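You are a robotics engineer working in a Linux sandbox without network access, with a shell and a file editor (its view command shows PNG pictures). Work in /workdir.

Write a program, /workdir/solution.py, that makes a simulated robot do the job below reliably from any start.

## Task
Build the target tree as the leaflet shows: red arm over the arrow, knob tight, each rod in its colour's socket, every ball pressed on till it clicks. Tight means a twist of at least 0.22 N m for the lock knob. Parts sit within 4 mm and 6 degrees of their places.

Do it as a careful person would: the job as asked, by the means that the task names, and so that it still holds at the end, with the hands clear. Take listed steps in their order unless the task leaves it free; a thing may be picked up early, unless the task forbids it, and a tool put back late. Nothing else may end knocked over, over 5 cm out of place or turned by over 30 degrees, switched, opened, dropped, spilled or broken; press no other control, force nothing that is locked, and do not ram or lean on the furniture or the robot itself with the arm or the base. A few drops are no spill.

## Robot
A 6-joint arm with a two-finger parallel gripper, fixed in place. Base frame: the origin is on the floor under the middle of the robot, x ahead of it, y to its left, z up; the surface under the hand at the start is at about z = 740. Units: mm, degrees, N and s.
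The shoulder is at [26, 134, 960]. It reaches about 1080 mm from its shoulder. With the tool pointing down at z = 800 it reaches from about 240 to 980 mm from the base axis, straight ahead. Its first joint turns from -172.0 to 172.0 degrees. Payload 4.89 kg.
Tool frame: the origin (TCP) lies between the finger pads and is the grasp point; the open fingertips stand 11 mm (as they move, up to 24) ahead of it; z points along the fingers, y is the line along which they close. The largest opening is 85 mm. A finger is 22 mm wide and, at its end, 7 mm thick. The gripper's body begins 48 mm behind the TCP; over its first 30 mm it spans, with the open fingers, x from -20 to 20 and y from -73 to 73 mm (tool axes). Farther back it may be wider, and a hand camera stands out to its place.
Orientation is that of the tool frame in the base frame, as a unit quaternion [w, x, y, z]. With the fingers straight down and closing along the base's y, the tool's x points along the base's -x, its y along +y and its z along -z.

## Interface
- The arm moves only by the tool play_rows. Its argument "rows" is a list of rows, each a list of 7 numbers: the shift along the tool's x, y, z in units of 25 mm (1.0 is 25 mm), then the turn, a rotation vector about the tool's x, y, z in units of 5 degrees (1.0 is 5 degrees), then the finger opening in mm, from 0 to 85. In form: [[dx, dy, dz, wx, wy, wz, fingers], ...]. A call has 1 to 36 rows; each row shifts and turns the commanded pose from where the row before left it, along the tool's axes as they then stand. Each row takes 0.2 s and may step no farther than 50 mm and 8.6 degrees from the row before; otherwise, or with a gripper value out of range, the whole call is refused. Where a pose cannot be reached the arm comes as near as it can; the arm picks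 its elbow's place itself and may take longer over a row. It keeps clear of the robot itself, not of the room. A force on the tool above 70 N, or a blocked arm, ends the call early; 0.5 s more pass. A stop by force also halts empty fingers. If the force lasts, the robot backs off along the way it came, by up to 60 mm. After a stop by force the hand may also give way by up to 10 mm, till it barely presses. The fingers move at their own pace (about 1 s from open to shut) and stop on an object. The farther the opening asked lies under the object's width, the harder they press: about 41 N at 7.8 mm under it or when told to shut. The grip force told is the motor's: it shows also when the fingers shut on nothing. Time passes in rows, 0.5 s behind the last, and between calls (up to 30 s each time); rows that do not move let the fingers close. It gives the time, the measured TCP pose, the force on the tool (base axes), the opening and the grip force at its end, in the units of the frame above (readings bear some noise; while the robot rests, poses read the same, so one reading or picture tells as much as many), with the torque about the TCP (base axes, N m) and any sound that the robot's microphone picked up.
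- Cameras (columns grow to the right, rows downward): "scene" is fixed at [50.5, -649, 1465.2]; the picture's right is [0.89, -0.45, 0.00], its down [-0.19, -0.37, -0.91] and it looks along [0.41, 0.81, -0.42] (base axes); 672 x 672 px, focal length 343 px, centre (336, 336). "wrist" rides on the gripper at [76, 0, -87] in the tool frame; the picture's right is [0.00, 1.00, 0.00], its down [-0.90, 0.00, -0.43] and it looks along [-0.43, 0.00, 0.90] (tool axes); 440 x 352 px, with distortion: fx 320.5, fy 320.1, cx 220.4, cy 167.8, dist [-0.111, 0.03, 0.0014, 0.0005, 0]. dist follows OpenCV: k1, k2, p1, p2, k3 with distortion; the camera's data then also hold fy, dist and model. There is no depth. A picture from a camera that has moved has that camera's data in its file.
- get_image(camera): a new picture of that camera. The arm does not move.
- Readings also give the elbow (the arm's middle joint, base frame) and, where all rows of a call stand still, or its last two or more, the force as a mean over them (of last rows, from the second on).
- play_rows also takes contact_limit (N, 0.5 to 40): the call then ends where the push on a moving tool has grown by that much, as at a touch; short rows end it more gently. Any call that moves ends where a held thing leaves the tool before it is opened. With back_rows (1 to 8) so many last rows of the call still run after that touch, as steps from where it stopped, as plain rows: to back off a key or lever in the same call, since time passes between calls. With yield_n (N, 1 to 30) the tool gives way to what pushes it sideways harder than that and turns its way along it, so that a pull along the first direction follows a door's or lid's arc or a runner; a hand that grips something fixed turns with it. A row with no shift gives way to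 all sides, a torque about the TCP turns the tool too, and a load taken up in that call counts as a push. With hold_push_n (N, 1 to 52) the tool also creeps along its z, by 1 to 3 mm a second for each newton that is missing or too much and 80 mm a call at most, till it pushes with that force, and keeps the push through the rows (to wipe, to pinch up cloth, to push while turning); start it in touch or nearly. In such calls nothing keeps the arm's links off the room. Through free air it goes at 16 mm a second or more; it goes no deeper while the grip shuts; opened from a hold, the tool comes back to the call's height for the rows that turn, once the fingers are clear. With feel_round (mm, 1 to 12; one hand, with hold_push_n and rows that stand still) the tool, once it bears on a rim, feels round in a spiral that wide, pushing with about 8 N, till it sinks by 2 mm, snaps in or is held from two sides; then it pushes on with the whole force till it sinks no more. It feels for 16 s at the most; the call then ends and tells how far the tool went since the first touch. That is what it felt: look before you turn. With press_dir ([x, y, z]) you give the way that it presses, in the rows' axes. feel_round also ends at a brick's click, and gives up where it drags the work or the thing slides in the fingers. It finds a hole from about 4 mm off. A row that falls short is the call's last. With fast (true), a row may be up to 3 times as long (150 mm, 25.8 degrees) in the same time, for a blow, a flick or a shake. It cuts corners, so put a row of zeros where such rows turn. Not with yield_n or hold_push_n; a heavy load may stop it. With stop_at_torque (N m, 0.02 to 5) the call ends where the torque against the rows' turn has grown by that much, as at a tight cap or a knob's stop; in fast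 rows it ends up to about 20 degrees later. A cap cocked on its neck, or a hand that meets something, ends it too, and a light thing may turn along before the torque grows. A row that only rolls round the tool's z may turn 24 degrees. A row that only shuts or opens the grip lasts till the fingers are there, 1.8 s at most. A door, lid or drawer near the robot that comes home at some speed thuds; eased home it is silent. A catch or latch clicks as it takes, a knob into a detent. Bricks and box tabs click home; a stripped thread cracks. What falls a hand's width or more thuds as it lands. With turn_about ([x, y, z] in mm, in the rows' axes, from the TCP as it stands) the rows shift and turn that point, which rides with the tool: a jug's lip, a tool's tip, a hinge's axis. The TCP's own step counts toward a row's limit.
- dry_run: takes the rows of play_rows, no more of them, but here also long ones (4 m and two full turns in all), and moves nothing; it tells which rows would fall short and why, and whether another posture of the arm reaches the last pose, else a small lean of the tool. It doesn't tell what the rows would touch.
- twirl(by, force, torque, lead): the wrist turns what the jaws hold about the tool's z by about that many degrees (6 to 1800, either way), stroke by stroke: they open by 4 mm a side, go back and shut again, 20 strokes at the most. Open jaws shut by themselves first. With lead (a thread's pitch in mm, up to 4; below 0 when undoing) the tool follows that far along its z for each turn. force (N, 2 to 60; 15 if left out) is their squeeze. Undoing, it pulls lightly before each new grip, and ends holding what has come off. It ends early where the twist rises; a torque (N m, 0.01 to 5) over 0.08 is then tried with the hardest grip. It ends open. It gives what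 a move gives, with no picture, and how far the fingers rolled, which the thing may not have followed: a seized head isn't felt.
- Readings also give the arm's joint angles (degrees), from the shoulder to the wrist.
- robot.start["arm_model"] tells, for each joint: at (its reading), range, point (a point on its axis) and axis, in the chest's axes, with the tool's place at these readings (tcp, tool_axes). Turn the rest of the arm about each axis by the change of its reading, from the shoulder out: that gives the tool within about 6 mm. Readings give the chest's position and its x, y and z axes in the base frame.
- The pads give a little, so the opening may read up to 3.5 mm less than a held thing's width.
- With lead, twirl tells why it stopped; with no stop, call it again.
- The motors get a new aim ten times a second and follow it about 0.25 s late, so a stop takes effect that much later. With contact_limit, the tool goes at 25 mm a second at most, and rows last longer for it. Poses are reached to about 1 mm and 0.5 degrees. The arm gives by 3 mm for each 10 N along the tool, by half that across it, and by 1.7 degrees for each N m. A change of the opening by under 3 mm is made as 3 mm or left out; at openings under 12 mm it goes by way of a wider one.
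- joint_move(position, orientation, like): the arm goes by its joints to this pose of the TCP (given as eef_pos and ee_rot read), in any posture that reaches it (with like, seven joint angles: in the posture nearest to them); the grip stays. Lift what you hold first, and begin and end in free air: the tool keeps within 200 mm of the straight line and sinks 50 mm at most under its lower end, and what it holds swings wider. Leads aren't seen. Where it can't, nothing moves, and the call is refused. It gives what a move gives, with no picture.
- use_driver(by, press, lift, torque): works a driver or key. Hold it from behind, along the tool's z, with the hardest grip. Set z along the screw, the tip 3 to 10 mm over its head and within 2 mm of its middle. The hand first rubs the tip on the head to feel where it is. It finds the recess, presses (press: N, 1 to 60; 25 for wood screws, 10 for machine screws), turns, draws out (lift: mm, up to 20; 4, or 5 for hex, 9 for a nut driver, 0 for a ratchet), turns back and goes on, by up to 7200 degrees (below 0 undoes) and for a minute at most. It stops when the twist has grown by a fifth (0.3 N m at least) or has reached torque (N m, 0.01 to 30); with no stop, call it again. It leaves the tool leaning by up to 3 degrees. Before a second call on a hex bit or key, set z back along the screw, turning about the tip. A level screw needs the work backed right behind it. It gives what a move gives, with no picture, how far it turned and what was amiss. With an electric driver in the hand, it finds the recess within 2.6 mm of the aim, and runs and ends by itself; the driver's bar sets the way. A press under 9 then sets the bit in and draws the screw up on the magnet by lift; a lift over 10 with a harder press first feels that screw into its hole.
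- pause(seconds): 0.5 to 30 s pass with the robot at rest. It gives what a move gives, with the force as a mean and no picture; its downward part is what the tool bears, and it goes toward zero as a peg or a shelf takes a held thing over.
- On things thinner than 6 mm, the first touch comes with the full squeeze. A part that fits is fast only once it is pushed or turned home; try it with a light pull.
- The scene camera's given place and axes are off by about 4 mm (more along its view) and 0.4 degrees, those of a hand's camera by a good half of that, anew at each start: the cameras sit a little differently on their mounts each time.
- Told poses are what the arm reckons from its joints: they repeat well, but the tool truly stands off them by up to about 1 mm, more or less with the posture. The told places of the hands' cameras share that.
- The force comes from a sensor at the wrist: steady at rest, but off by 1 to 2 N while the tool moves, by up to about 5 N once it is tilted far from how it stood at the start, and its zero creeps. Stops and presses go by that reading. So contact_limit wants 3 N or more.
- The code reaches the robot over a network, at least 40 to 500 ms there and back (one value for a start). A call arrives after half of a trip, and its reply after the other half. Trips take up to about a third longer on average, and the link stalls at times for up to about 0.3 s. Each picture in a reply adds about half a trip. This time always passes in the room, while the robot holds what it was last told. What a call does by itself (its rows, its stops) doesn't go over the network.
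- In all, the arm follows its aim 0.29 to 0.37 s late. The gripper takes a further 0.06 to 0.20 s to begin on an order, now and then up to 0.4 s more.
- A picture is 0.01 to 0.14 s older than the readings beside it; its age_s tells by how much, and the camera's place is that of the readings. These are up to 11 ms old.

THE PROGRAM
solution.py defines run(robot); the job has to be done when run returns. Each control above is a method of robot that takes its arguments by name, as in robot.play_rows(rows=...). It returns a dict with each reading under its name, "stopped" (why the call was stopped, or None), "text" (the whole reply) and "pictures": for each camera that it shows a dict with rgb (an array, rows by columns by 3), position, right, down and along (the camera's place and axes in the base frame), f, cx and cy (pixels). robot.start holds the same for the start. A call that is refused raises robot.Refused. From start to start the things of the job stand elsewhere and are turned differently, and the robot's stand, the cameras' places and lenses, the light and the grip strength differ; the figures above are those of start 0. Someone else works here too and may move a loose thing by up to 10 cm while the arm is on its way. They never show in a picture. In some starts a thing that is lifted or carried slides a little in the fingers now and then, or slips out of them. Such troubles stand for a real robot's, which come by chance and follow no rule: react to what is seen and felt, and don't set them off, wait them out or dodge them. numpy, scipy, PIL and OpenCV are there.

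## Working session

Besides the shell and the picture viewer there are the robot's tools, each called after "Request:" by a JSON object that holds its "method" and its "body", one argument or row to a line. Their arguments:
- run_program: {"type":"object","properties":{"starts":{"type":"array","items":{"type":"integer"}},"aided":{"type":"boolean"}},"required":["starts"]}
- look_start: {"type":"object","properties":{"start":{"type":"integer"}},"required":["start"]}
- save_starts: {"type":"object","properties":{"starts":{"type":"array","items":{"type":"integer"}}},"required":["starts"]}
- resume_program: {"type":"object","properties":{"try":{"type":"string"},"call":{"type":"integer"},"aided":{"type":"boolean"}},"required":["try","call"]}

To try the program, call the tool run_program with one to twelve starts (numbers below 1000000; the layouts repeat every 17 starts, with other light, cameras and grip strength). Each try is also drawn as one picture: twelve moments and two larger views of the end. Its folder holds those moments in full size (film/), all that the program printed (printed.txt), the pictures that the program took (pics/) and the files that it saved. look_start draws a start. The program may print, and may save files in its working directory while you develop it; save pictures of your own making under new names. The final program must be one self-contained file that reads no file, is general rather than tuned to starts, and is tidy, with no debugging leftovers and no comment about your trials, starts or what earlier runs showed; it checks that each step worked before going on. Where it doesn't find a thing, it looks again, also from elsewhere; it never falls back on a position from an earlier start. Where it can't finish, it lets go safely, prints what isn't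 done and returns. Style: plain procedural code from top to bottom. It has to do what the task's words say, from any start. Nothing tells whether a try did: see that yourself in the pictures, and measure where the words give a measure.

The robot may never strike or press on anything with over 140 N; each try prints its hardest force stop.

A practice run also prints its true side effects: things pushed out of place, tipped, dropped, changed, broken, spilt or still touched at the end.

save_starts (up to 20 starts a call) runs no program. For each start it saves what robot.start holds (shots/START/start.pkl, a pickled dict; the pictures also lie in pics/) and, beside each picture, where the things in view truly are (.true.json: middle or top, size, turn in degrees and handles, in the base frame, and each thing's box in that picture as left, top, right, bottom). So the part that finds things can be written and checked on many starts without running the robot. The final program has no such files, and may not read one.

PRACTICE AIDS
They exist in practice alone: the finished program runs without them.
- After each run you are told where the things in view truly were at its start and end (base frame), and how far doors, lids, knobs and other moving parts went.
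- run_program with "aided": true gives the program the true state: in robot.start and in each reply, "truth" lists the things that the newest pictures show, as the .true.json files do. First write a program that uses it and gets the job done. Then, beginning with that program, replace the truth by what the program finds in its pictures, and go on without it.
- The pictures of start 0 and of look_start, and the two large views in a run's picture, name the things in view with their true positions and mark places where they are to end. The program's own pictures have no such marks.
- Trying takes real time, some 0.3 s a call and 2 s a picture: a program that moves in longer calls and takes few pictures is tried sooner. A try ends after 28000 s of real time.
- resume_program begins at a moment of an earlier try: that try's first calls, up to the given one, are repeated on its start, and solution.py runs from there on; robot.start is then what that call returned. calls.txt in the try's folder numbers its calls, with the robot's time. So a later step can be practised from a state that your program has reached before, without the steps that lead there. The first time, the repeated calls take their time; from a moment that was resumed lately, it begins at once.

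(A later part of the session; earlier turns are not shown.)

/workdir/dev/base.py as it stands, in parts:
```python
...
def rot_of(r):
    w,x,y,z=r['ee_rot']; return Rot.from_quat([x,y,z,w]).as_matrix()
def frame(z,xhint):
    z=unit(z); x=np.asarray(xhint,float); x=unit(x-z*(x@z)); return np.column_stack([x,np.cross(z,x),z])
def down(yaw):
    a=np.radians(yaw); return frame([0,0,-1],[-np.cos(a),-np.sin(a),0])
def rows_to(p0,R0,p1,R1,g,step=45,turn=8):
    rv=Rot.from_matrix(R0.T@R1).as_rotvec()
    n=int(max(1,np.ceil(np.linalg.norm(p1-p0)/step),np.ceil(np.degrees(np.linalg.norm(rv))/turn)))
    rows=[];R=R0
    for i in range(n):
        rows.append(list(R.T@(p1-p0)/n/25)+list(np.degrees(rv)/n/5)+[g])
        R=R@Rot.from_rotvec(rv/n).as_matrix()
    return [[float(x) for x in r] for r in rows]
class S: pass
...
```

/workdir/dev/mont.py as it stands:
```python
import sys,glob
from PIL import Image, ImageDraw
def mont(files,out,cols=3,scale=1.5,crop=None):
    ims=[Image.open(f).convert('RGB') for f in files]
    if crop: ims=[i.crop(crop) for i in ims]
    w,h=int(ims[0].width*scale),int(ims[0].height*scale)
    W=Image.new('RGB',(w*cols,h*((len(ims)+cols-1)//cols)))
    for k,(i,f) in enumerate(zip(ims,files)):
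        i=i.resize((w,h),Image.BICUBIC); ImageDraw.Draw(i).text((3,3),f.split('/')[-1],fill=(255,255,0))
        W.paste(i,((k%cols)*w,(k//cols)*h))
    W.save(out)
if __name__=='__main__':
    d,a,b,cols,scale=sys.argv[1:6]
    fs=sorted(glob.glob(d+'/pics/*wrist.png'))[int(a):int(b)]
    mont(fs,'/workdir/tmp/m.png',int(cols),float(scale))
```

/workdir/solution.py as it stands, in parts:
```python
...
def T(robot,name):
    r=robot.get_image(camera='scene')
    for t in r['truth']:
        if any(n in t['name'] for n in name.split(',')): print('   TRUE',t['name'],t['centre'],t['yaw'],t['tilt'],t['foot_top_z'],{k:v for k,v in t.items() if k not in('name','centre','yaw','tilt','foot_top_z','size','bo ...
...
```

View /workdir/tmp/m.png

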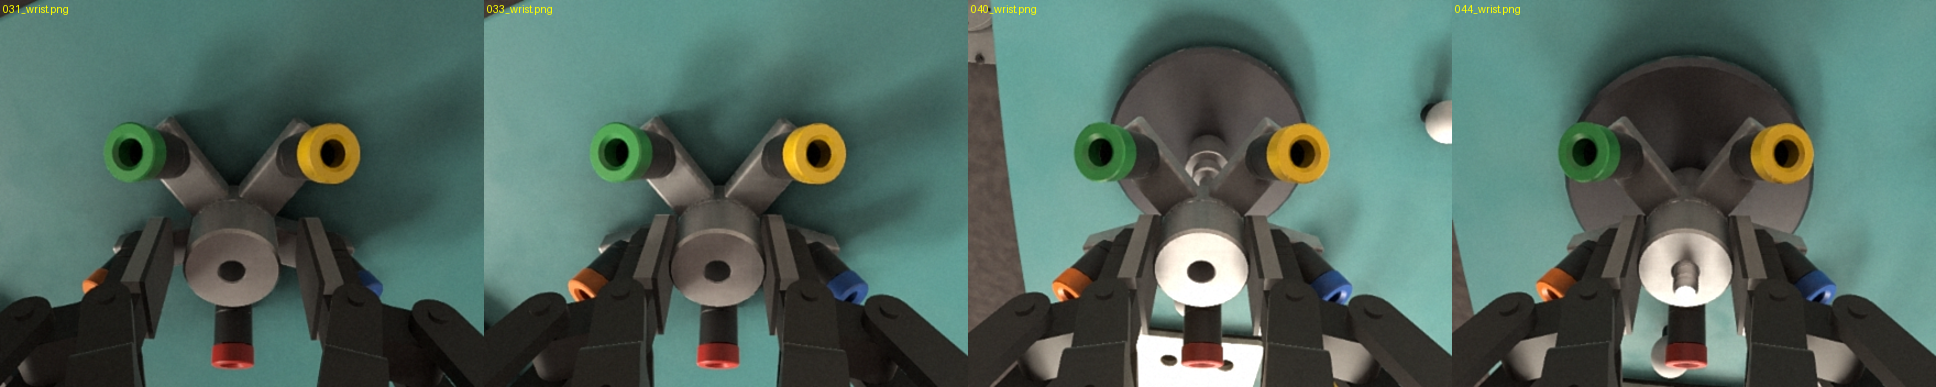

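```bash
cd /workdir; sed -n 28,35p runs/005_start4/printed.txt | cut -c1-150; cat > dev/explore4.py <<'EOF'
def show(r,p,R):
    print('  ',np.round(np.array(r['eef_pos'])-p,1), np.round(np.degrees(Rot.from_matrix(R.T@rot_of(r)).as_rotvec()),2),r['stopped'],r['clock'])
def run(robot):
    S.r=robot.start
    p0=np.array(S.r['eef_pos']);R0=rot_of(S.r)
    def mv(p,R,**k):
        nonlocal p0,R0
        p=np.array(p,float)
        S.r=robot.play_rows(rows=rows_to(p0,R0,p,R,85,step=k.pop('step',45)),**k); p0,R0=p,R; show(S.r,p,R)
    for p,yaw in [([450,300,950],0),([500,400,900],40),([400,350,950],-20),([450,300,950],0),([800,200,950],60),([450,300,950],0),([500,400,900],40)]:
        mv(p,down(yaw))
    print('small steps x')
    for i in range(8): mv(p0+[0.3,0,0],R0)
    print('small steps z')
    for i in range(6): mv(p0+[0,0,2],R0)
    print('back')
    for i in range(6): mv(p0+[0,0,-2],R0)
    print('limit')
    for i in range(4): mv(p0+[0,0,10],R0,contact_limit=8)
    print('zero')
    for i in range(3): mv(p0,R0)
EOF
cat dev/base.py dev/explore4.py > solution.py
```

```text
   [-0.4  0.6 -0.1] [ 0.15  0.21 -0.08] [0.6, -0.2, 0.1] [0.01, 0.07, -0.01] 85.2 0.2 None 23.9
go [400. 350. 950.] err [-0.3  0.6 -0.1] 0.36 None [0.7, -0.3, -0.3] 85.2 25.0 []
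   [-0.3  0.6 -0.1] [ 0.05 -0.36  0.04] [0.7, -0.3, -0.3] [0.04, 0.09, 0.0] 85.2 0.0 None 25.0
   [-0.3  0.6 -0.1] [ 0.05 -0.36  0.04] [0.5, -0.4, 0.0] [0.05, 0.06, -0.01] 85.2 0.1 None 26.1
   [-0.4  0.6 -0.1] [ 0.05 -0.36  0.04] [0.5, -0.1, -0.2] [0.01, 0.06, -0.01] 85.2 0.1 None 27.2
   [-1.3  0.5 -0.1] [ 0.05 -0.36  0.04] [0.4, -0.1, -0.1] [0.01, 0.05, -0.01] 85.2 0.1 None 28.3
   [-1.2  0.5 -0.1] [ 0.05 -0.36  0.04] [0.4, -0.1, 0.2] [0.01, 0.06, -0.01] 85.2 0.0 None 29.4
clock: 29.4
```

Request:
{"method": "run_program", "body": {
  "starts": [4],
  "aided": true
}}

```text
start 4: the program ran to its end; ended at 45 s after 34 calls; force stops 0; side effects: none; picture: runs/006_start4/film.png
truly, at the start (base frame, mm): target tree foot middle [507.0, 320.0, 784.0], turned 52.0 degrees; five-arm hub middle [350.0, 431.0, 757.0], turned 117.0 degrees; red target rod middle [767.0, 249.0, 778.0], turned -41.0 degrees; blue target rod middle [868.0, 160.0, 800.0], turned -41.0 degrees; yellow target rod middle [733.0, 278.0, 785.0], turned -41.0 degrees; green target rod middle [800.0, 219.0, 808.0], turned -41.0 degrees; orange target rod middle [834.0, 190.0, 793.0], turned -41.0 degrees; lock knob middle [531.0, 525.0, 764.0], turned 46.0 degrees; target ball middle [925.0, 246.0, 756.0], turned -81.0 degrees; target ball middle [575.0, 445.0, 756.0], turned -113.0 degrees; target ball middle [645.0, 464.0, 756.0], turned -101.0 degrees; target ball middle [589.0, 241.0, 756.0], turned 63.0 degrees; target ball middle [1015.0, 225.0, 756.0], turned -128.0 degrees; large target ball middle [642.0, 314.0, 761.0], turned 47.0 degrees; ball holder middle [693.0, 156.0, 745.0], turned -45.0 degrees; rod holder middle [800.0, 219.0, 752.0], turned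 -41.0 degrees
truly, at the end (base frame, mm): target tree foot middle [507.0, 320.0, 784.0], turned 52.0 degrees; five-arm hub middle [350.0, 431.0, 757.0], turned 117.0 degrees; red target rod middle [767.0, 249.0, 778.0], turned -41.0 degrees; blue target rod middle [868.0, 160.0, 800.0], turned -41.0 degrees; yellow target rod middle [733.0, 278.0, 785.0], turned -41.0 degrees; green target rod middle [800.0, 219.0, 808.0], turned -41.0 degrees; orange target rod middle [834.0, 190.0, 793.0], turned -41.0 degrees; lock knob middle [531.0, 525.0, 764.0], turned 46.0 degrees; target ball middle [925.0, 246.0, 756.0], turned -81.0 degrees; target ball middle [575.0, 445.0, 756.0], turned -113.0 degrees; target ball middle [645.0, 464.0, 756.0], turned -101.0 degrees; target ball middle [589.0, 241.0, 756.0], turned 63.0 degrees; target ball middle [1015.0, 225.0, 756.0], turned -128.0 degrees; large target ball middle [642.0, 314.0, 761.0], turned 47.0 degrees; target tree leaflet middle [694.0, 652.0, 873.0], turned -37.0 degrees; ball holder middle [693.0, 156.0, 745.0], turned -45.0 degrees
   [-0.2  0.3  0. ] [ 0.11 -0.11 -0.11] None 1.7
   [0.2 0.7 0. ] [-0.15  0.07  0.01] None 3.5
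   [-0.3  0.3 -0.5] [ 0.09 -0.13 -0.08] None 6.1
   [ 0.1  0.5 -0.5] [-0.11  0.23  0.  ] None 7.5
   [-0.1  0.2 -0.7] [-0.31  0.08 -0.  ] None 10.2
   [ 0.1  0.4 -0.3] [ 0.11 -0.46  0.11] None 12.9
   [ 0.1  0.3 -0.4] [-0.23  0.28 -0.24] None 14.8
small steps x
   [-0.2  0.2 -0.4] [-0.15  0.07 -0.13] None 15.9
   [ 0.5  0.1 -0.5] [-0.19  0.18 -0.13] None 17.0
   [ 0.2  0.1 -0.4] [-0.19  0.18 -0.13] None 18.1
   [-0.1  0.1 -0.4] [-0.19  0.18 -0.13] None 19.3
   [-0.4  0.1 -0.4] [-0.19  0.18 -0.13] None 20.4
   [ 0.3 -0.2 -0.6] [-0.19  0.18 -0.13] None 21.5
   [-0.  -0.1 -0.6] [-0.19  0.18 -0.13] None 22.6
   [-0.3 -0.1 -0.6] [-0.19  0.18 -0.13] None 23.8
small steps z
   [-0.5 -0.2 -0.3] [-0.19  0.18 -0.13] None 24.9
   [-0.3 -0.2 -0.3] [-0.15  0.07 -0.13] None 25.9
   [-0.4  0.  -0.3] [-0.15  0.07 -0.13] None 27.1
   [ 0.4 -0.2 -0.2] [-0.15  0.07 -0.13] None 28.1
   [ 0.3  0.1 -0.2] [-0.15  0.07 -0.13] None 29.2
   [ 0.5 -0.1 -0.3] [-0.19  0.18 -0.13] None 30.3
back
   [ 0.4  0.  -0.1] [-0.15  0.07 -0.13] None 31.4
   [ 0.4  0.2 -0.2] [-0.19  0.18 -0.13] None 32.5
   [ 0.2  0.3 -0.6] [-0.19  0.18 -0.13] None 33.6
   [ 0.4 -0.1 -0.1] [-0.19  0.18 -0.13] None 34.7
   [ 0.2  0.3 -0.6] [-0.19  0.18 -0.13] None 35.8
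   [ 0.5  0.2 -0.8] [-0.19  0.18 -0.13] None 36.9
limit
   [ 0.3  0.1 -0.2] [-0.15  0.07 -0.13] None 38.1
   [-0.  -0.1 -0.8] [-0.19  0.18 -0.13] None 39.4
   [ 0.1 -0.1 -0.6] [-0.15  0.07 -0.13] None 40.7
   [-0.1  0.2 -0.8] [-0.15  0.07 -0.13] None 42.0
zero
   [-0.1  0.3 -0.9] [-0.19  0.18 -0.13] None 43.1
   [-0.1  0.3 -0.9] [-0.19  0.18 -0.13] None 44.2
   [-0.   0.3 -0.9] [-0.19  0.18 -0.13] None 45.3
```

```bash
cd /workdir
cat >> dev/base.py <<'EOF'

def sync(r):
    S.r=r; S.p=np.array(r['eef_pos']); S.R=rot_of(r)
def extra(r):
    keys=('clock','eef_pos','ee_rot','ft_force','wrist_torque','opening','grip_force','joint angles','elbow','joints allow','chest')
    return ' | '.join(l for l in r['text'].split('\n') if not l.startswith(keys))
def rep(tag,r):
    print(tag,r['eef_pos'],'F',r['ft_force'],'T',r['wrist_torque'],'o',r['opening'],r['grip_force'],'t',r['clock'],extra(r)[:330])
def mv(robot,p,R=None,g=None,step=45,quiet=False,**k):
    p=np.array(p,float); R=S.R if R is None else R
    if g is not None: S.g=g
    rows=rows_to(S.p,S.R,p,R,S.g,step=step)
    while rows:
        S.r=robot.play_rows(rows=rows[:36],**k); rows=rows[36:]
        if S.r['stopped']: break
    if S.r['stopped'] or 'hold_push_n' in k: sync(S.r)
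    else: S.p,S.R=p,R
    if not quiet or S.r['stopped']: rep('mv',S.r)
    return S.r
def grip(robot,g):
    S.g=g; S.r=robot.play_rows(rows=[[0,0,0,0,0,0,g]]); rep('grip',S.r)
def T(robot,name,cam='wrist'):
    r=robot.get_image(camera=cam)
    for t in r['truth']:
        if any(n in t['name'] for n in name.split(',')): print('   TRUE',t['name'],t['centre'],t['yaw'],t['tilt'],t['foot_top_z'],{k:v for k,v in t.items() if k not in('name','centre','yaw','tilt','foot_top_z','size','box')})
EOF
cat > dev/explore5.py <<'EOF'
def run(robot):
    sync(robot.start); S.g=0
    grip(robot,46)
    foot=np.array([507,320,0.])
    mv(robot,foot+[0,0,900],quiet=True)
    knob=np.array([531,525,0.])
    mv(robot,knob+[0,0,880],down(30),46,quiet=True)
    mv(robot,knob+[0,0,774],contact_limit=8)
    grip(robot,0); T(robot,'knob')
    mv(robot,knob+[0,0,890],quiet=True)
    mv(robot,foot+[0,0,890],down(-60))
    mv(robot,foot+[0,0,740+87+34+6]);  T(robot,'knob')
    mv(robot,foot+[0,0,740+77+34],contact_limit=4,step=2); T(robot,'knob,foot')
    for i in range(4):
        r=robot.twirl(by=1080,force=15,lead=1.25,torque=0.3); sync(r); rep('twirl',r); T(robot,'knob,foot'); print(r.keys())
        if r['stopped']: break
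EOF
cat dev/base.py dev/explore5.py > solution.py; tail -3 runs/005_start4/calls.txt
```

```text
34 49.1 s play_rows
35 49.3 s get_image
36 49.6 s get_image
```

Request:
{"method": "resume_program", "body": {
  "try": "005_start4",
  "call": 34,
  "aided": true
}}

```text
start 4: the program ran to its end; ended at 91 s after 14 calls; force stops 0; side effects: none; picture: runs/007_start4/film.png
truly, at the start (base frame, mm): target tree foot middle [507.0, 320.0, 784.0], turned 52.0 degrees; five-arm hub middle [350.0, 431.0, 757.0], turned 117.0 degrees; red target rod middle [767.0, 249.0, 778.0], turned -41.0 degrees; blue target rod middle [868.0, 160.0, 800.0], turned -41.0 degrees; yellow target rod middle [733.0, 278.0, 785.0], turned -41.0 degrees; green target rod middle [800.0, 219.0, 808.0], turned -41.0 degrees; orange target rod middle [834.0, 190.0, 793.0], turned -41.0 degrees; lock knob middle [531.0, 525.0, 764.0], turned 46.0 degrees; target ball middle [925.0, 246.0, 756.0], turned -81.0 degrees; target ball middle [575.0, 445.0, 756.0], turned -113.0 degrees; target ball middle [645.0, 464.0, 756.0], turned -101.0 degrees; target ball middle [589.0, 241.0, 756.0], turned 63.0 degrees; target ball middle [1015.0, 225.0, 756.0], turned -128.0 degrees; large target ball middle [642.0, 314.0, 761.0], turned 47.0 degrees; ball holder middle [693.0, 156.0, 745.0], turned -45.0 degrees; rod holder middle [800.0, 219.0, 752.0], turned -41.0 degrees
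truly, at the end (base frame, mm): target tree foot middle [507.0, 320.0, 784.0], turned 52.0 degrees; five-arm hub middle [510.0, 317.0, 802.0], turned 52.0 degrees; red target rod middle [767.0, 249.0, 778.0], turned -41.0 degrees; blue target rod middle [868.0, 160.0, 800.0], turned -41.0 degrees; yellow target rod middle [733.0, 278.0, 785.0], turned -41.0 degrees; green target rod middle [800.0, 219.0, 808.0], turned -41.0 degrees; orange target rod middle [834.0, 190.0, 793.0], turned -41.0 degrees; lock knob middle [685.0, -12.0, 754.0], turned 74.0 degrees; target ball middle [925.0, 246.0, 756.0], turned -81.0 degrees; target ball middle [575.0, 445.0, 756.0], turned -113.0 degrees; target ball middle [645.0, 464.0, 756.0], turned -101.0 degrees; target ball middle [589.0, 241.0, 756.0], turned 63.0 degrees; target ball middle [1015.0, 225.0, 756.0], turned -128.0 degrees; large target ball middle [642.0, 314.0, 761.0], turned 47.0 degrees; ball holder middle [693.0, 156.0, 745.0], turned -45.0 degrees; rod holder middle [800.0, 219.0, 752.0], turned -41.0 degrees
grip [506.8, 320.6, 819.8] F [0.1, -0.2, 0.8] T [0.02, 0.01, 0.01] o 46.4 0.1 t 50.6 mean force: [0.3, -0.17, 0.67]
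mv [530.2, 524.2, 774.2] F [0.6, 0.3, 0.8] T [-0.04, 0.08, 0.01] o 46.4 0.1 t 59.7 
grip [530.1, 524.2, 774.3] F [0.3, 0.1, 0.5] T [-0.03, 0.06, 0.01] o 27.6 33.4 t 61.4 mean force: [0.31, 0.12, 0.63]
   TRUE lock knob [531.0, 524.0, 764.0] 46.0 0 [740.0, 788.0] {}
mv [506.4, 319.3, 889.5] F [0.3, 0.1, -0.1] T [-0.01, 0.05, -0.01] o 27.6 34.1 t 66.6 
mv [506.7, 319.3, 867.2] F [-0.1, 0.1, 0.1] T [-0.02, -0.01, 0.01] o 27.6 33.9 t 67.7 
   TRUE lock knob [507.0, 317.0, 857.0] -44.0 0 [833.0, 881.0] {}
mv [506.6, 319.3, 861.2] F [0.4, 0.0, 0.4] T [0.02, -0.01, 0.0] o 27.6 34.0 t 69.8 stopped in row 6: the force on the tool changed by as much as was asked; the commanded pose now lies on the row's line, as far along as the tool got
   TRUE target tree foot [507.0, 320.0, 784.0] 52.0 0 [740.0, 827.0] {}
   TRUE lock knob [507.0, 317.0, 851.0] -44.0 0 [827.0, 875.0] {}
twirl [506.1, 318.4, 858.6] F [0.6, -0.7, 0.4] T [0.09, 0.1, 0.0] o 0.0 19.8 t 90.4 mean force: [0.38, -0.14, 0.53] | fingers rolled: 60.0 | strokes: 1 | stopped: the grip shut on nothing
   TRUE target tree foot [507.0, 320.0, 784.0] 52.0 0 [740.0, 827.0] {}
   TRUE lock knob [685.0, -12.0, 754.0] 74.0 90 [735.0, 773.0] {}
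dict_keys(['stopped', 'text', 'clock', 'eef_pos', 'ee_rot', 'ft_force', 'mean force', 'wrist_torque', 'opening', 'grip_force', 'joint angles', 'elbow', 'chest position', 'chest axes', 'fingers rolled', 'strokes', 'truth', 'pictures'])
```

```bash
cd /workdir; ls runs/007_start4/pics | grep png; python3 dev/mont.py runs/007_start4 0 5 4 1.1
```

```text
051_wrist.png
056_wrist.png
058_wrist.png
061_wrist.png
```

View /workdir/tmp/m.png

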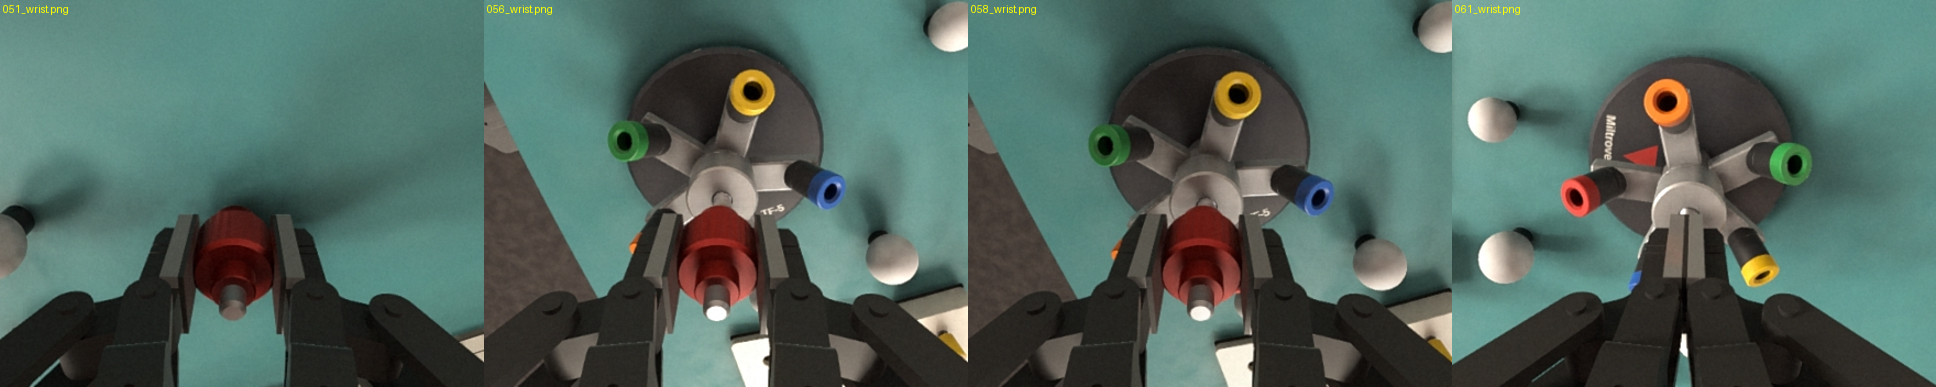

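```bash
cd /workdir; tail -8 runs/007_start4/calls.txt; cat > dev/explore6.py <<'EOF'
def feel(robot,F,rad=4,n=4,**k):
    r=robot.play_rows(rows=[[0,0,0,0,0,0,S.g]]*n,hold_push_n=F,feel_round=rad,**k); sync(r); rep('feel',r); return r
def run(robot):
    sync(robot.start); S.g=0
    foot=np.array([507,320,0.])
    r=feel(robot,8); T(robot,'knob,foot'); print(r.keys())
    for i in range(3):
        r=robot.play_rows(rows=[[0,0,0,0,0,3,0]]*4,hold_push_n=6); sync(r); rep('turn',r)
    T(robot,'knob,foot')
    for i in range(5):
        r=robot.twirl(by=1080,force=15,lead=1.25,torque=0.3); sync(r); rep('twirl',r); T(robot,'knob,foot')
        if r['stopped']: break
EOF
cat dev/base.py dev/explore6.py > solution.py
```

```text
41 63.2 s play_rows
42 66.6 s play_rows
43 67.7 s play_rows
44 67.9 s get_image
45 69.8 s play_rows
46 70.0 s get_image
47 90.4 s twirl
48 90.6 s get_image
```

Request:
{"method": "resume_program", "body": {
  "try": "007_start4",
  "call": 45,
  "aided": true
}}

```text
start 4: the program ran to its end; ended at 249 s after 12 calls; force stops 0; side effects: none; picture: runs/008_start4/film.png
truly, at the start (base frame, mm): target tree foot middle [507.0, 320.0, 784.0], turned 52.0 degrees; five-arm hub middle [350.0, 431.0, 757.0], turned 117.0 degrees; red target rod middle [767.0, 249.0, 778.0], turned -41.0 degrees; blue target rod middle [868.0, 160.0, 800.0], turned -41.0 degrees; yellow target rod middle [733.0, 278.0, 785.0], turned -41.0 degrees; green target rod middle [800.0, 219.0, 808.0], turned -41.0 degrees; orange target rod middle [834.0, 190.0, 793.0], turned -41.0 degrees; lock knob middle [531.0, 525.0, 764.0], turned 46.0 degrees; target ball middle [925.0, 246.0, 756.0], turned -81.0 degrees; target ball middle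 [575.0, 445.0, 756.0], turned -113.0 degrees; target ball middle [645.0, 464.0, 756.0], turned -101.0 degrees; target ball middle [589.0, 241.0, 756.0], turned 63.0 degrees; target ball middle [1015.0, 225.0, 756.0], turned -128.0 degrees; large target ball middle [642.0, 314.0, 761.0], turned 47.0 degrees; ball holder middle [693.0, 156.0, 745.0], turned -45.0 degrees; rod holder middle [800.0, 219.0, 752.0], turned -41.0 degrees
truly, at the end (base frame, mm): target tree foot middle [507.0, 320.0, 784.0], turned 51.0 degrees; five-arm hub middle [510.0, 317.0, 802.0], turned 52.0 degrees; red target rod middle [767.0, 249.0, 778.0], turned -41.0 degrees; blue target rod middle [868.0, 160.0, 800.0], turned -41.0 degrees; yellow target rod middle [733.0, 278.0, 785.0], turned -41.0 degrees; green target rod middle [800.0, 219.0, 808.0], turned -41.0 degrees; orange target rod middle [834.0, 190.0, 793.0], turned -41.0 degrees; lock knob middle [507.0, 320.0, 841.0], turned -71.0 degrees; target ball middle [925.0, 246.0, 756.0], turned -81.0 degrees; target ball middle [575.0, 445.0, 756.0], turned -113.0 degrees; target ball middle [645.0, 464.0, 756.0], turned -101.0 degrees; target ball middle [589.0, 241.0, 756.0], turned 63.0 degrees; target ball middle [1015.0, 225.0, 756.0], turned -128.0 degrees; large target ball middle [642.0, 314.0, 761.0], turned 47.0 degrees; ball holder middle [693.0, 156.0, 745.0], turned -45.0 degrees; rod holder middle [800.0, 219.0, 752.0], turned -41.0 degrees
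feel [506.3, 321.7, 858.5] F [1.1, 0.5, 1.0] T [0.02, 0.05, -0.01] o 27.6 34.0 t 77.0 mean force: [-1.47, -0.19, 7.57] | the tool went since the first touch: [0.0, 2.4, -2.6] | stopped in row 4: it sank and bears again, or is held from two sides; the commanded pose is now the measured one
   TRUE target tree foot [507.0, 320.0, 784.0] 52.0 0 [740.0, 827.0] {}
   TRUE lock knob [507.0, 320.0, 848.0] -45.0 0 [824.0, 872.0] {}
dict_keys(['stopped', 'text', 'clock', 'eef_pos', 'ee_rot', 'ft_force', 'mean force', 'wrist_torque', 'opening', 'grip_force', 'joint angles', 'elbow', "joints allow a turn about the tool's z of", 'the tool went since the first touch', 'chest position', 'chest axes', 'stopped in row 4', 'truth', 'pictures'])
turn [507.4, 321.7, 858.5] F [2.3, -0.9, 4.6] T [0.05, -0.21, 0.04] o 27.6 34.0 t 79.0 
turn [507.9, 321.1, 858.5] F [2.0, 2.2, 4.4] T [-0.1, -0.21, 0.03] o 27.6 34.2 t 80.5 out of reach, approached as far as the arm can: row 3 (row 3: joint 6 at its end (1 is at the shoulder); short by 0.0 mm and 11.0 degrees)
turn [507.9, 321.1, 858.5] F [2.5, 2.1, 4.4] T [-0.17, -0.16, 0.02] o 27.6 33.7 t 81.5 out of reach, approached as far as the arm can: row 1 (row 1: joint 6 at its end (1 is at the shoulder); short by 0.0 mm and 15.0 degrees)
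   TRUE target tree foot [507.0, 320.0, 784.0] 52.0 0 [740.0, 827.0] {}
   TRUE lock knob [507.0, 320.0, 848.0] -139.0 0 [824.0, 872.0] {}
twirl [506.8, 320.8, 856.1] F [0.2, 0.1, 0.0] T [-0.01, 0.03, -0.01] o 41.2 0.2 t 146.2 mean force: [0.13, -0.15, 0.19] | fingers rolled: 880.0 | strokes: 6
   TRUE target tree foot [507.0, 320.0, 784.0] 52.0 0 [740.0, 827.0] {}
   TRUE lock knob [507.0, 320.0, 845.0] 61.0 0 [821.0, 869.0] {}
twirl [506.8, 320.9, 854.2] F [0.5, -0.2, 0.2] T [0.01, 0.06, -0.02] o 41.2 0.1 t 210.9 mean force: [0.23, -0.27, 0.41] | fingers rolled: 900.0 | strokes: 6
   TRUE target tree foot [507.0, 320.0, 784.0] 51.0 0 [740.0, 827.0] {}
   TRUE lock knob [507.0, 320.0, 842.0] -119.0 0 [818.0, 866.0] {}
twirl [506.6, 320.9, 853.3] F [0.1, 0.1, 0.5] T [-0.03, 0.0, -0.02] o 41.5 0.1 t 248.8 mean force: [0.22, 0.01, 0.65] | fingers rolled: 304.0 | strokes: 4 | stopped: the twist at the wrist rose to the torque asked for
   TRUE target tree foot [507.0, 320.0, 784.0] 51.0 0 [740.0, 827.0] {}
   TRUE lock knob [507.0, 320.0, 841.0] -71.0 0 [817.0, 865.0] {}
```

```bash
cd /workdir
tail -2 runs/008_start4/calls.txt; cat >> dev/base.py <<'EOF'
def feel(robot,F,rad=4,n=4,**k):
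    r=robot.play_rows(rows=[[0,0,0,0,0,0,S.g]]*n,hold_push_n=F,feel_round=rad,**k); sync(r); rep('feel',r); return r
def push(robot,F,n=8,**k):
    r=robot.play_rows(rows=[[0,0,0,0,0,0,S.g]]*n,hold_push_n=F,**k); sync(r); rep('push%g'%F,r); return r
EOF
cat > dev/explore7.py <<'EOF'
def run(robot):
    sync(robot.start); S.g=46
    foot=np.array([506.8,320.8,0.])
    mv(robot,foot+[0,0,930],quiet=True)
    for i in range(3):
        j=S.r['joint angles'][6]
        if abs(j)>20: mv(robot,S.p,S.R@Rot.from_rotvec([0,0,-np.radians(np.clip(j,-120,120))]).as_matrix(),quiet=True)
    b=np.array([642,314,0.])
    mv(robot,b+[0,0,900],down(25),50,quiet=True)
    mv(robot,b+[0,0,800],quiet=True)
    mv(robot,b+[0,0,774],contact_limit=8)
    grip(robot,0); T(robot,'large')
    mv(robot,b+[0,0,920],quiet=True)
    mv(robot,foot+[0,0,920],quiet=True)
    mv(robot,foot+[0,0,740+125+34+6]);  T(robot,'large')
    mv(robot,foot+[0,0,740+115+34],contact_limit=4,step=2); T(robot,'large')
    feel(robot,10); T(robot,'large')
    for F in (14,18,22,26): push(robot,F)
    T(robot,'large,knob')
    grip(robot,50)
    mv(robot,foot+[0,0,980],quiet=True); T(robot,'large,knob')
    # red rod
    b=np.array([767,249,0.])
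    mv(robot,b+[0,0,980],down(-41),22,quiet=True)
    top=744+68
    mv(robot,b+[0,0,top+40],quiet=True); T(robot,'red')
    mv(robot,b+[0,0,top-5],contact_limit=8)
    grip(robot,0); T(robot,'red')
    mv(robot,b+[0,0,top+30],contact_limit=8)
    mv(robot,b+[0,0,980],quiet=True); T(robot,'red')
    a=np.radians(-38.5); e=np.array([np.cos(a),np.sin(a),0]); t=np.radians(28); n=e*np.sin(t)+np.array([0,0,np.cos(t)])
    m=foot+e*49.6+[0,0,740+45+29.7]
    mv(robot,m+n*(63+50),frame(-n,-e),quiet=True)
    mv(robot,m+n*(63+6)); T(robot,'red')
    mv(robot,m+n*(63-25),contact_limit=4,step=2); T(robot,'red'); print((S.p-m)@n-63)
    feel(robot,10); T(robot,'red'); print((S.p-m)@n-63)
    for F in (14,18,22,26): push(robot,F); print((S.p-m)@n-63)
    T(robot,'red,foot')
EOF
cat dev/base.py dev/explore7.py > solution.py
```

```text
56 248.8 s twirl
57 249.0 s get_image
```

Request:
{"method": "resume_program", "body": {
  "try": "008_start4",
  "call": 56,
  "aided": true
}}

```text
start 4: the program ran to its end; ended at 327 s after 44 calls; force stops 0; side effects: tt rod0 is still touched; picture: runs/009_start4/film.png
truly, at the start (base frame, mm): target tree foot middle [507.0, 320.0, 784.0], turned 52.0 degrees; five-arm hub middle [350.0, 431.0, 757.0], turned 117.0 degrees; red target rod middle [767.0, 249.0, 778.0], turned -41.0 degrees; blue target rod middle [868.0, 160.0, 800.0], turned -41.0 degrees; yellow target rod middle [733.0, 278.0, 785.0], turned -41.0 degrees; green target rod middle [800.0, 219.0, 808.0], turned -41.0 degrees; orange target rod middle [834.0, 190.0, 793.0], turned -41.0 degrees; lock knob middle [531.0, 525.0, 764.0], turned 46.0 degrees; target ball middle [925.0, 246.0, 756.0], turned -81.0 degrees; target ball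 middle [575.0, 445.0, 756.0], turned -113.0 degrees; target ball middle [645.0, 464.0, 756.0], turned -101.0 degrees; target ball middle [589.0, 241.0, 756.0], turned 63.0 degrees; target ball middle [1015.0, 225.0, 756.0], turned -128.0 degrees; large target ball middle [642.0, 314.0, 761.0], turned 47.0 degrees; ball holder middle [693.0, 156.0, 745.0], turned -45.0 degrees; rod holder middle [800.0, 219.0, 752.0], turned -41.0 degrees
truly, at the end (base frame, mm): target tree foot middle [507.0, 320.0, 784.0], turned 52.0 degrees; five-arm hub middle [510.0, 317.0, 802.0], turned 52.0 degrees; red target rod middle [551.0, 286.0, 827.0], turned -39.0 degrees; blue target rod middle [868.0, 160.0, 800.0], turned -41.0 degrees; yellow target rod middle [732.0, 277.0, 785.0], turned -41.0 degrees; green target rod middle [800.0, 219.0, 808.0], turned -41.0 degrees; orange target rod middle [834.0, 189.0, 793.0], turned -41.0 degrees; lock knob middle [507.0, 320.0, 841.0], turned -70.0 degrees; target ball middle [925.0, 246.0, 756.0], turned -81.0 degrees; target ball middle [575.0, 445.0, 756.0], turned -113.0 degrees; target ball middle [645.0, 464.0, 756.0], turned -101.0 degrees; target ball middle [589.0, 241.0, 756.0], turned 63.0 degrees; target ball middle [1015.0, 225.0, 756.0], turned -128.0 degrees; large target ball middle [507.0, 320.0, 878.0], turned 47.0 degrees; ball holder middle [693.0, 156.0, 745.0], turned -45.0 degrees; rod holder middle [800.0, 219.0, 752.0], turned -41.0 degrees
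1.41, 25.42]
   TRUE lock knob [507.0, 320.0, 841.0] -71.0 0 [817.0, 865.0] {}
   TRUE large target ball [507.0, 320.0, 878.0] 47.0 1 [857.0, 898.0] {}
grip [507.1, 320.7, 891.0] F [0.6, -0.4, 0.1] T [0.05, 0.09, -0.01] o 49.6 0.2 t 288.1 mean force: [0.48, -0.07, 0.48]
   TRUE lock knob [507.0, 320.0, 841.0] -71.0 0 [817.0, 865.0] {}
   TRUE large target ball [507.0, 320.0, 878.0] 47.0 0 [857.0, 898.0] {}
   TRUE red target rod [767.0, 249.0, 778.0] -41.0 0 [744.0, 812.0] {}
mv [766.0, 247.9, 794.2] F [-0.1, -0.1, 1.0] T [0.0, -0.02, -0.02] o 21.6 0.0 t 296.9 
grip [766.3, 248.3, 794.6] F [1.3, 1.2, 1.4] T [0.06, -0.03, -0.02] o 13.9 33.5 t 298.4 mean force: [0.75, 0.52, 1.26]
   TRUE red target rod [766.0, 248.0, 778.0] -41.0 1 [744.0, 812.0] {}
mv [766.2, 247.8, 829.0] F [0.3, -0.3, -0.2] T [0.03, 0.05, -0.02] o 13.9 33.6 t 301.0 
   TRUE red target rod [766.0, 248.0, 951.0] -41.0 0 [917.0, 985.0] {}
mv [570.6, 269.5, 864.0] F [1.2, 0.4, 1.6] T [-0.05, 0.0, 0.12] o 13.9 34.0 t 306.0 
   TRUE red target rod [564.0, 274.0, 850.0] -39.0 28 [817.0, 883.0] {}
mv [567.5, 272.0, 856.6] F [1.3, 0.4, 2.2] T [-0.06, -0.06, 0.1] o 13.9 34.2 t 308.6 stopped in row 7: the force on the tool changed by as much as was asked; the commanded pose now lies on the row's line, as far along as the tool got
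   TRUE red target rod [561.0, 276.0, 842.0] -39.0 28 [809.0, 876.0] {}
-12.72641785170486
feel [557.5, 280.8, 840.8] F [1.7, 0.0, 2.6] T [-0.07, -0.08, 0.1] o 13.9 33.9 t 316.1 mean force: [3.01, -1.47, 7.49] | the tool went since the first touch: [-10.0, 8.9, -15.6] | stopped in row 4: it sank and bears again, or is held from two sides; the commanded pose is now the measured one
   TRUE red target rod [551.0, 285.0, 827.0] -39.0 29 [794.0, 860.0] {}
-32.92293825335116
push14 [557.6, 280.8, 840.6] F [3.1, -3.1, 12.0] T [-0.05, 0.04, 0.14] o 13.9 33.5 t 318.9 mean force: [2.74, -2.89, 11.91]
-33.062786544478236
push18 [557.6, 281.0, 840.6] F [4.0, -5.9, 16.8] T [-0.08, 0.07, 0.15] o 13.9 33.9 t 321.4 mean force: [3.77, -5.65, 16.52]
-33.1212371283421
push22 [557.5, 280.9, 840.6] F [5.2, -6.7, 21.7] T [-0.05, 0.08, 0.14] o 13.9 33.7 t 323.9 mean force: [4.49, -6.46, 20.48]
-33.128753063854816
push26 [557.6, 281.1, 840.5] F [4.0, -9.1, 24.4] T [-0.08, 0.1, 0.17] o 13.9 33.8 t 326.4 mean force: [4.59, -8.31, 24.13]
-33.238757179559954
   TRUE target tree foot [507.0, 320.0, 784.0] 52.0 0 [740.0, 827.0] {}
   TRUE red target rod [551.0, 286.0, 827.0] -39.0 29 [793.0, 860.0] {}
```

```bash
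cd /workdir; head -22 runs/009_start4/printed.txt | cut -c1-380;  python3 dev/mont.py runs/009_start4 0 20 5 0.9
```

```text
mv [642.7, 314.4, 774.3] F [0.5, 0.0, 1.0] T [0.0, 0.08, -0.02] o 50.4 0.1 t 257.0 
grip [642.7, 314.5, 774.3] F [0.1, 0.0, 1.4] T [0.01, 0.02, -0.02] o 33.6 34.0 t 258.7 mean force: [0.25, -0.07, 1.23]
   TRUE large target ball [643.0, 314.0, 761.0] 47.0 0 [740.0, 781.0] {}
mv [507.1, 321.2, 905.0] F [0.2, 0.1, 0.8] T [-0.03, 0.03, -0.01] o 33.6 33.5 t 263.4 
   TRUE large target ball [507.0, 321.0, 891.0] 47.0 0 [871.0, 912.0] {}
mv [507.0, 320.9, 897.2] F [0.2, -0.6, 0.8] T [0.0, 0.02, 0.0] o 33.6 33.6 t 265.9 stopped in row 7: the force on the tool changed by as much as was asked; the commanded pose now lies on the row's line, as far along as the tool got
   TRUE large target ball [507.0, 320.0, 884.0] 47.0 0 [863.0, 904.0] {}
feel [507.0, 320.0, 892.5] F [-0.9, 0.8, 1.1] T [0.08, 0.08, -0.01] o 33.6 34.3 t 275.3 mean force: [-0.25, 0.1, 8.3] | the tool went since the first touch: [0.2, -0.9, -4.7] | stopped in row 4: it sank and bears again, or is held from two sides; the commanded pose is now the measured one
   TRUE large target ball [507.0, 320.0, 879.0] 47.0 1 [858.0, 900.0] {}
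push14 [507.2, 320.4, 891.1] F [-6.2, -0.1, 14.8] T [-0.16, 0.03, 0.01] o 33.6 33.5 t 278.1 mean force: [-4.08, 0.2, 12.64] | heard: snap
push18 [507.2, 320.5, 891.1] F [-4.5, -1.0, 18.8] T [-0.19, -0.02, 0.03] o 33.6 34.0 t 280.6 mean force: [-4.55, -0.49, 17.47]
push22 [507.2, 320.5, 891.1] F [-5.1, -0.7, 21.6] T [-0.26, -0.02, 0.02] o 33.6 33.7 t 283.1 mean force: [-5.09, -0.81, 21.15]
push26 [507.3, 320.4, 891.0] F [-5.6, 1.6, 25.8] T [-0.17, 0.05, 0.02] o 33.6 34.1 t 285.6 mean force: [-5.58, 1.41, 25.42]
   TRUE lock knob [507.0, 320.0, 841.0] -71.0 0 [817.0, 865.0] {}
   TRUE large target ball [507.0, 320.0, 878.0] 47.0 1 [857.0, 898.0] {}
grip [507.1, 320.7, 891.0] F [0.6, -0.4, 0.1] T [0.05, 0.09, -0.01] o 49.6 0.2 t 288.1 mean force: [0.48, -0.07, 0.48]
   TRUE lock knob [507.0, 320.0, 841.0] -71.0 0 [817.0, 865.0] {}
   TRUE large target ball [507.0, 320.0, 878.0] 47.0 0 [857.0, 898.0] {}
   TRUE red target rod [767.0, 249.0, 778.0] -41.0 0 [744.0, 812.0] {}
mv [766.0, 247.9, 794.2] F [-0.1, -0.1, 1.0] T [0.0, -0.02, -0.02] o 21.6 0.0 t 296.9 
grip [766.3, 248.3, 794.6] F [1.3, 1.2, 1.4] T [0.06, -0.03, -0.02] o 13.9 33.5 t 298.4 mean force: [0.75, 0.52, 1.26]
   TRUE red target rod [766.0, 248.0, 778.0] -41.0 1 [744.0, 812.0] {}
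```

View /workdir/tmp/m.png

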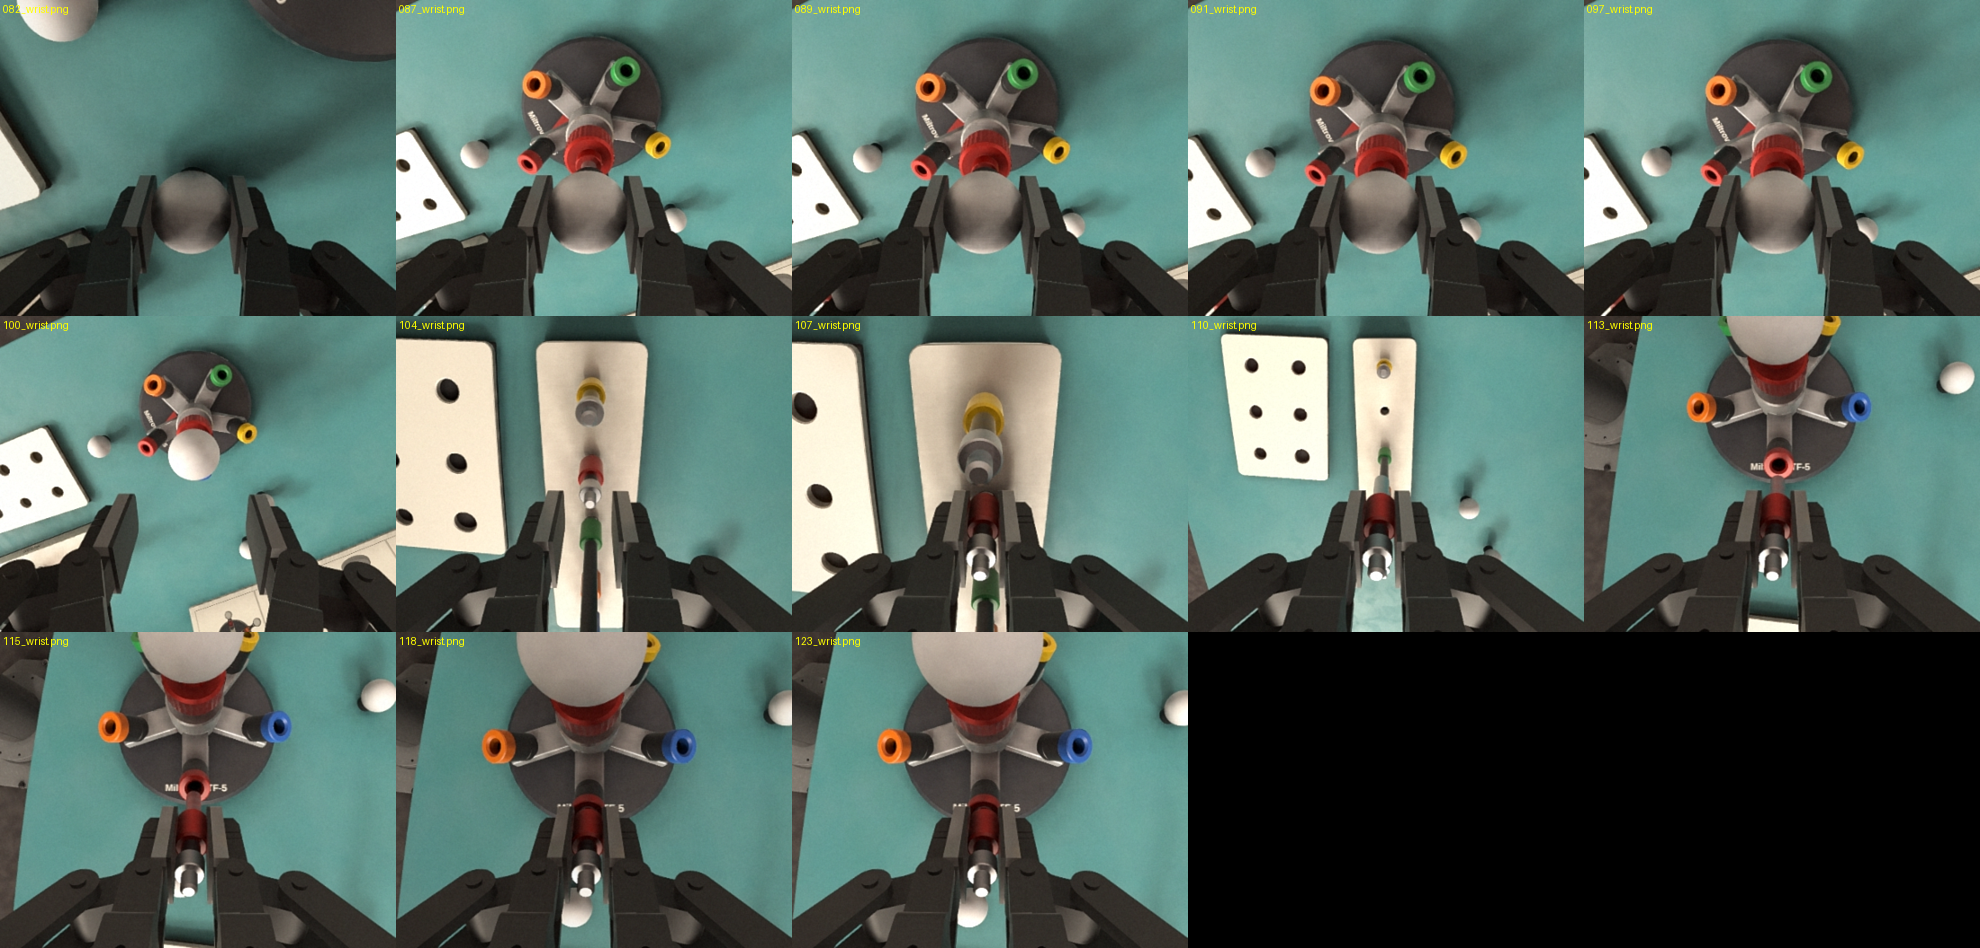

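```bash
cd /workdir
tail -2 runs/009_start4/calls.txt; cat > dev/explore8.py <<'EOF'
def free(robot,p,R=None,g=None):
    mv(robot,p,R,g,quiet=True)
    e=np.array(S.r['eef_pos'])-p
    if np.linalg.norm(e)>1.5:
        print('resync',e.round(1)); R=S.R; sync(S.r); mv(robot,p,R,quiet=True)
def run(robot):
    sync(robot.start); S.g=0
    foot=np.array([506.8,320.8,0.]); Z=np.array([0,0,1.])
    def sock(k):
        a=np.radians(-38.3+72*k); e=np.array([np.cos(a),np.sin(a),0]); t=np.radians(28); n=e*np.sin(t)+Z*np.cos(t)
        return foot+e*49.6+[0,0,740+45+29.7],n,e
    m,n,e=sock(0)
    for i in range(4):
        mv(robot,S.p+n*5)
    T(robot,'red')
    sync(S.r)
    mv(robot,S.p-n*15,contact_limit=4)
    grip(robot,24); T(robot,'red')
    free(robot,S.p+n*70);T(robot,'red')
    free(robot,S.p+Z*80,down(0))
    b=np.array([800,219,0.]); top=744+128
    free(robot,b+[0,0,1000],down(49),22)
    free(robot,b+[0,0,top+40]); T(robot,'green')
    mv(robot,b+[0,0,top-10],contact_limit=8)
    grip(robot,0); T(robot,'green')
    mv(robot,b+[0,0,top+30],contact_limit=8)
    free(robot,b+[0,0,1060]); T(robot,'green')
    m,n,e=sock(3)
    free(robot,m+n*(118+90)+Z*30,frame(-n,e))
    free(robot,m+n*(118+6)); T(robot,'green')
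    mv(robot,m+n*(118-25),contact_limit=4,step=2); T(robot,'green'); print((S.p-m)@n-118)
    feel(robot,10); T(robot,'green'); print((S.p-m)@n-118)
    grip(robot,24)
    free(robot,S.p+n*70);T(robot,'green')
    free(robot,S.p+Z*50,down(0));T(robot,'green')
    b=np.array([589,241,0.])
    free(robot,b+[0,0,1040],down(-38),40)
    free(robot,b+[0,0,810]); T(robot,'xx')
    mv(robot,b+[0,0,772],contact_limit=8)
    grip(robot,0); T(robot,'xx')
    free(robot,b+[0,0,1040])
    free(robot,m+n*(107.7+32+80),frame(-n,e))
    free(robot,m+n*(107.7+32+8)); T(robot,'green,target ball')
    mv(robot,m+n*(107.7+32-10),contact_limit=4,step=2); print((S.p-m)@n-107.7-32)
    feel(robot,20); print((S.p-m)@n-107.7-32); T(robot,'green,target ball,foot')
    grip(robot,40)
    free(robot,S.p+n*70);T(robot,'green,target ball,foot')
EOF
cat dev/base.py dev/explore8.py > solution.py
```

```text
99 326.4 s play_rows
100 326.7 s get_image
```

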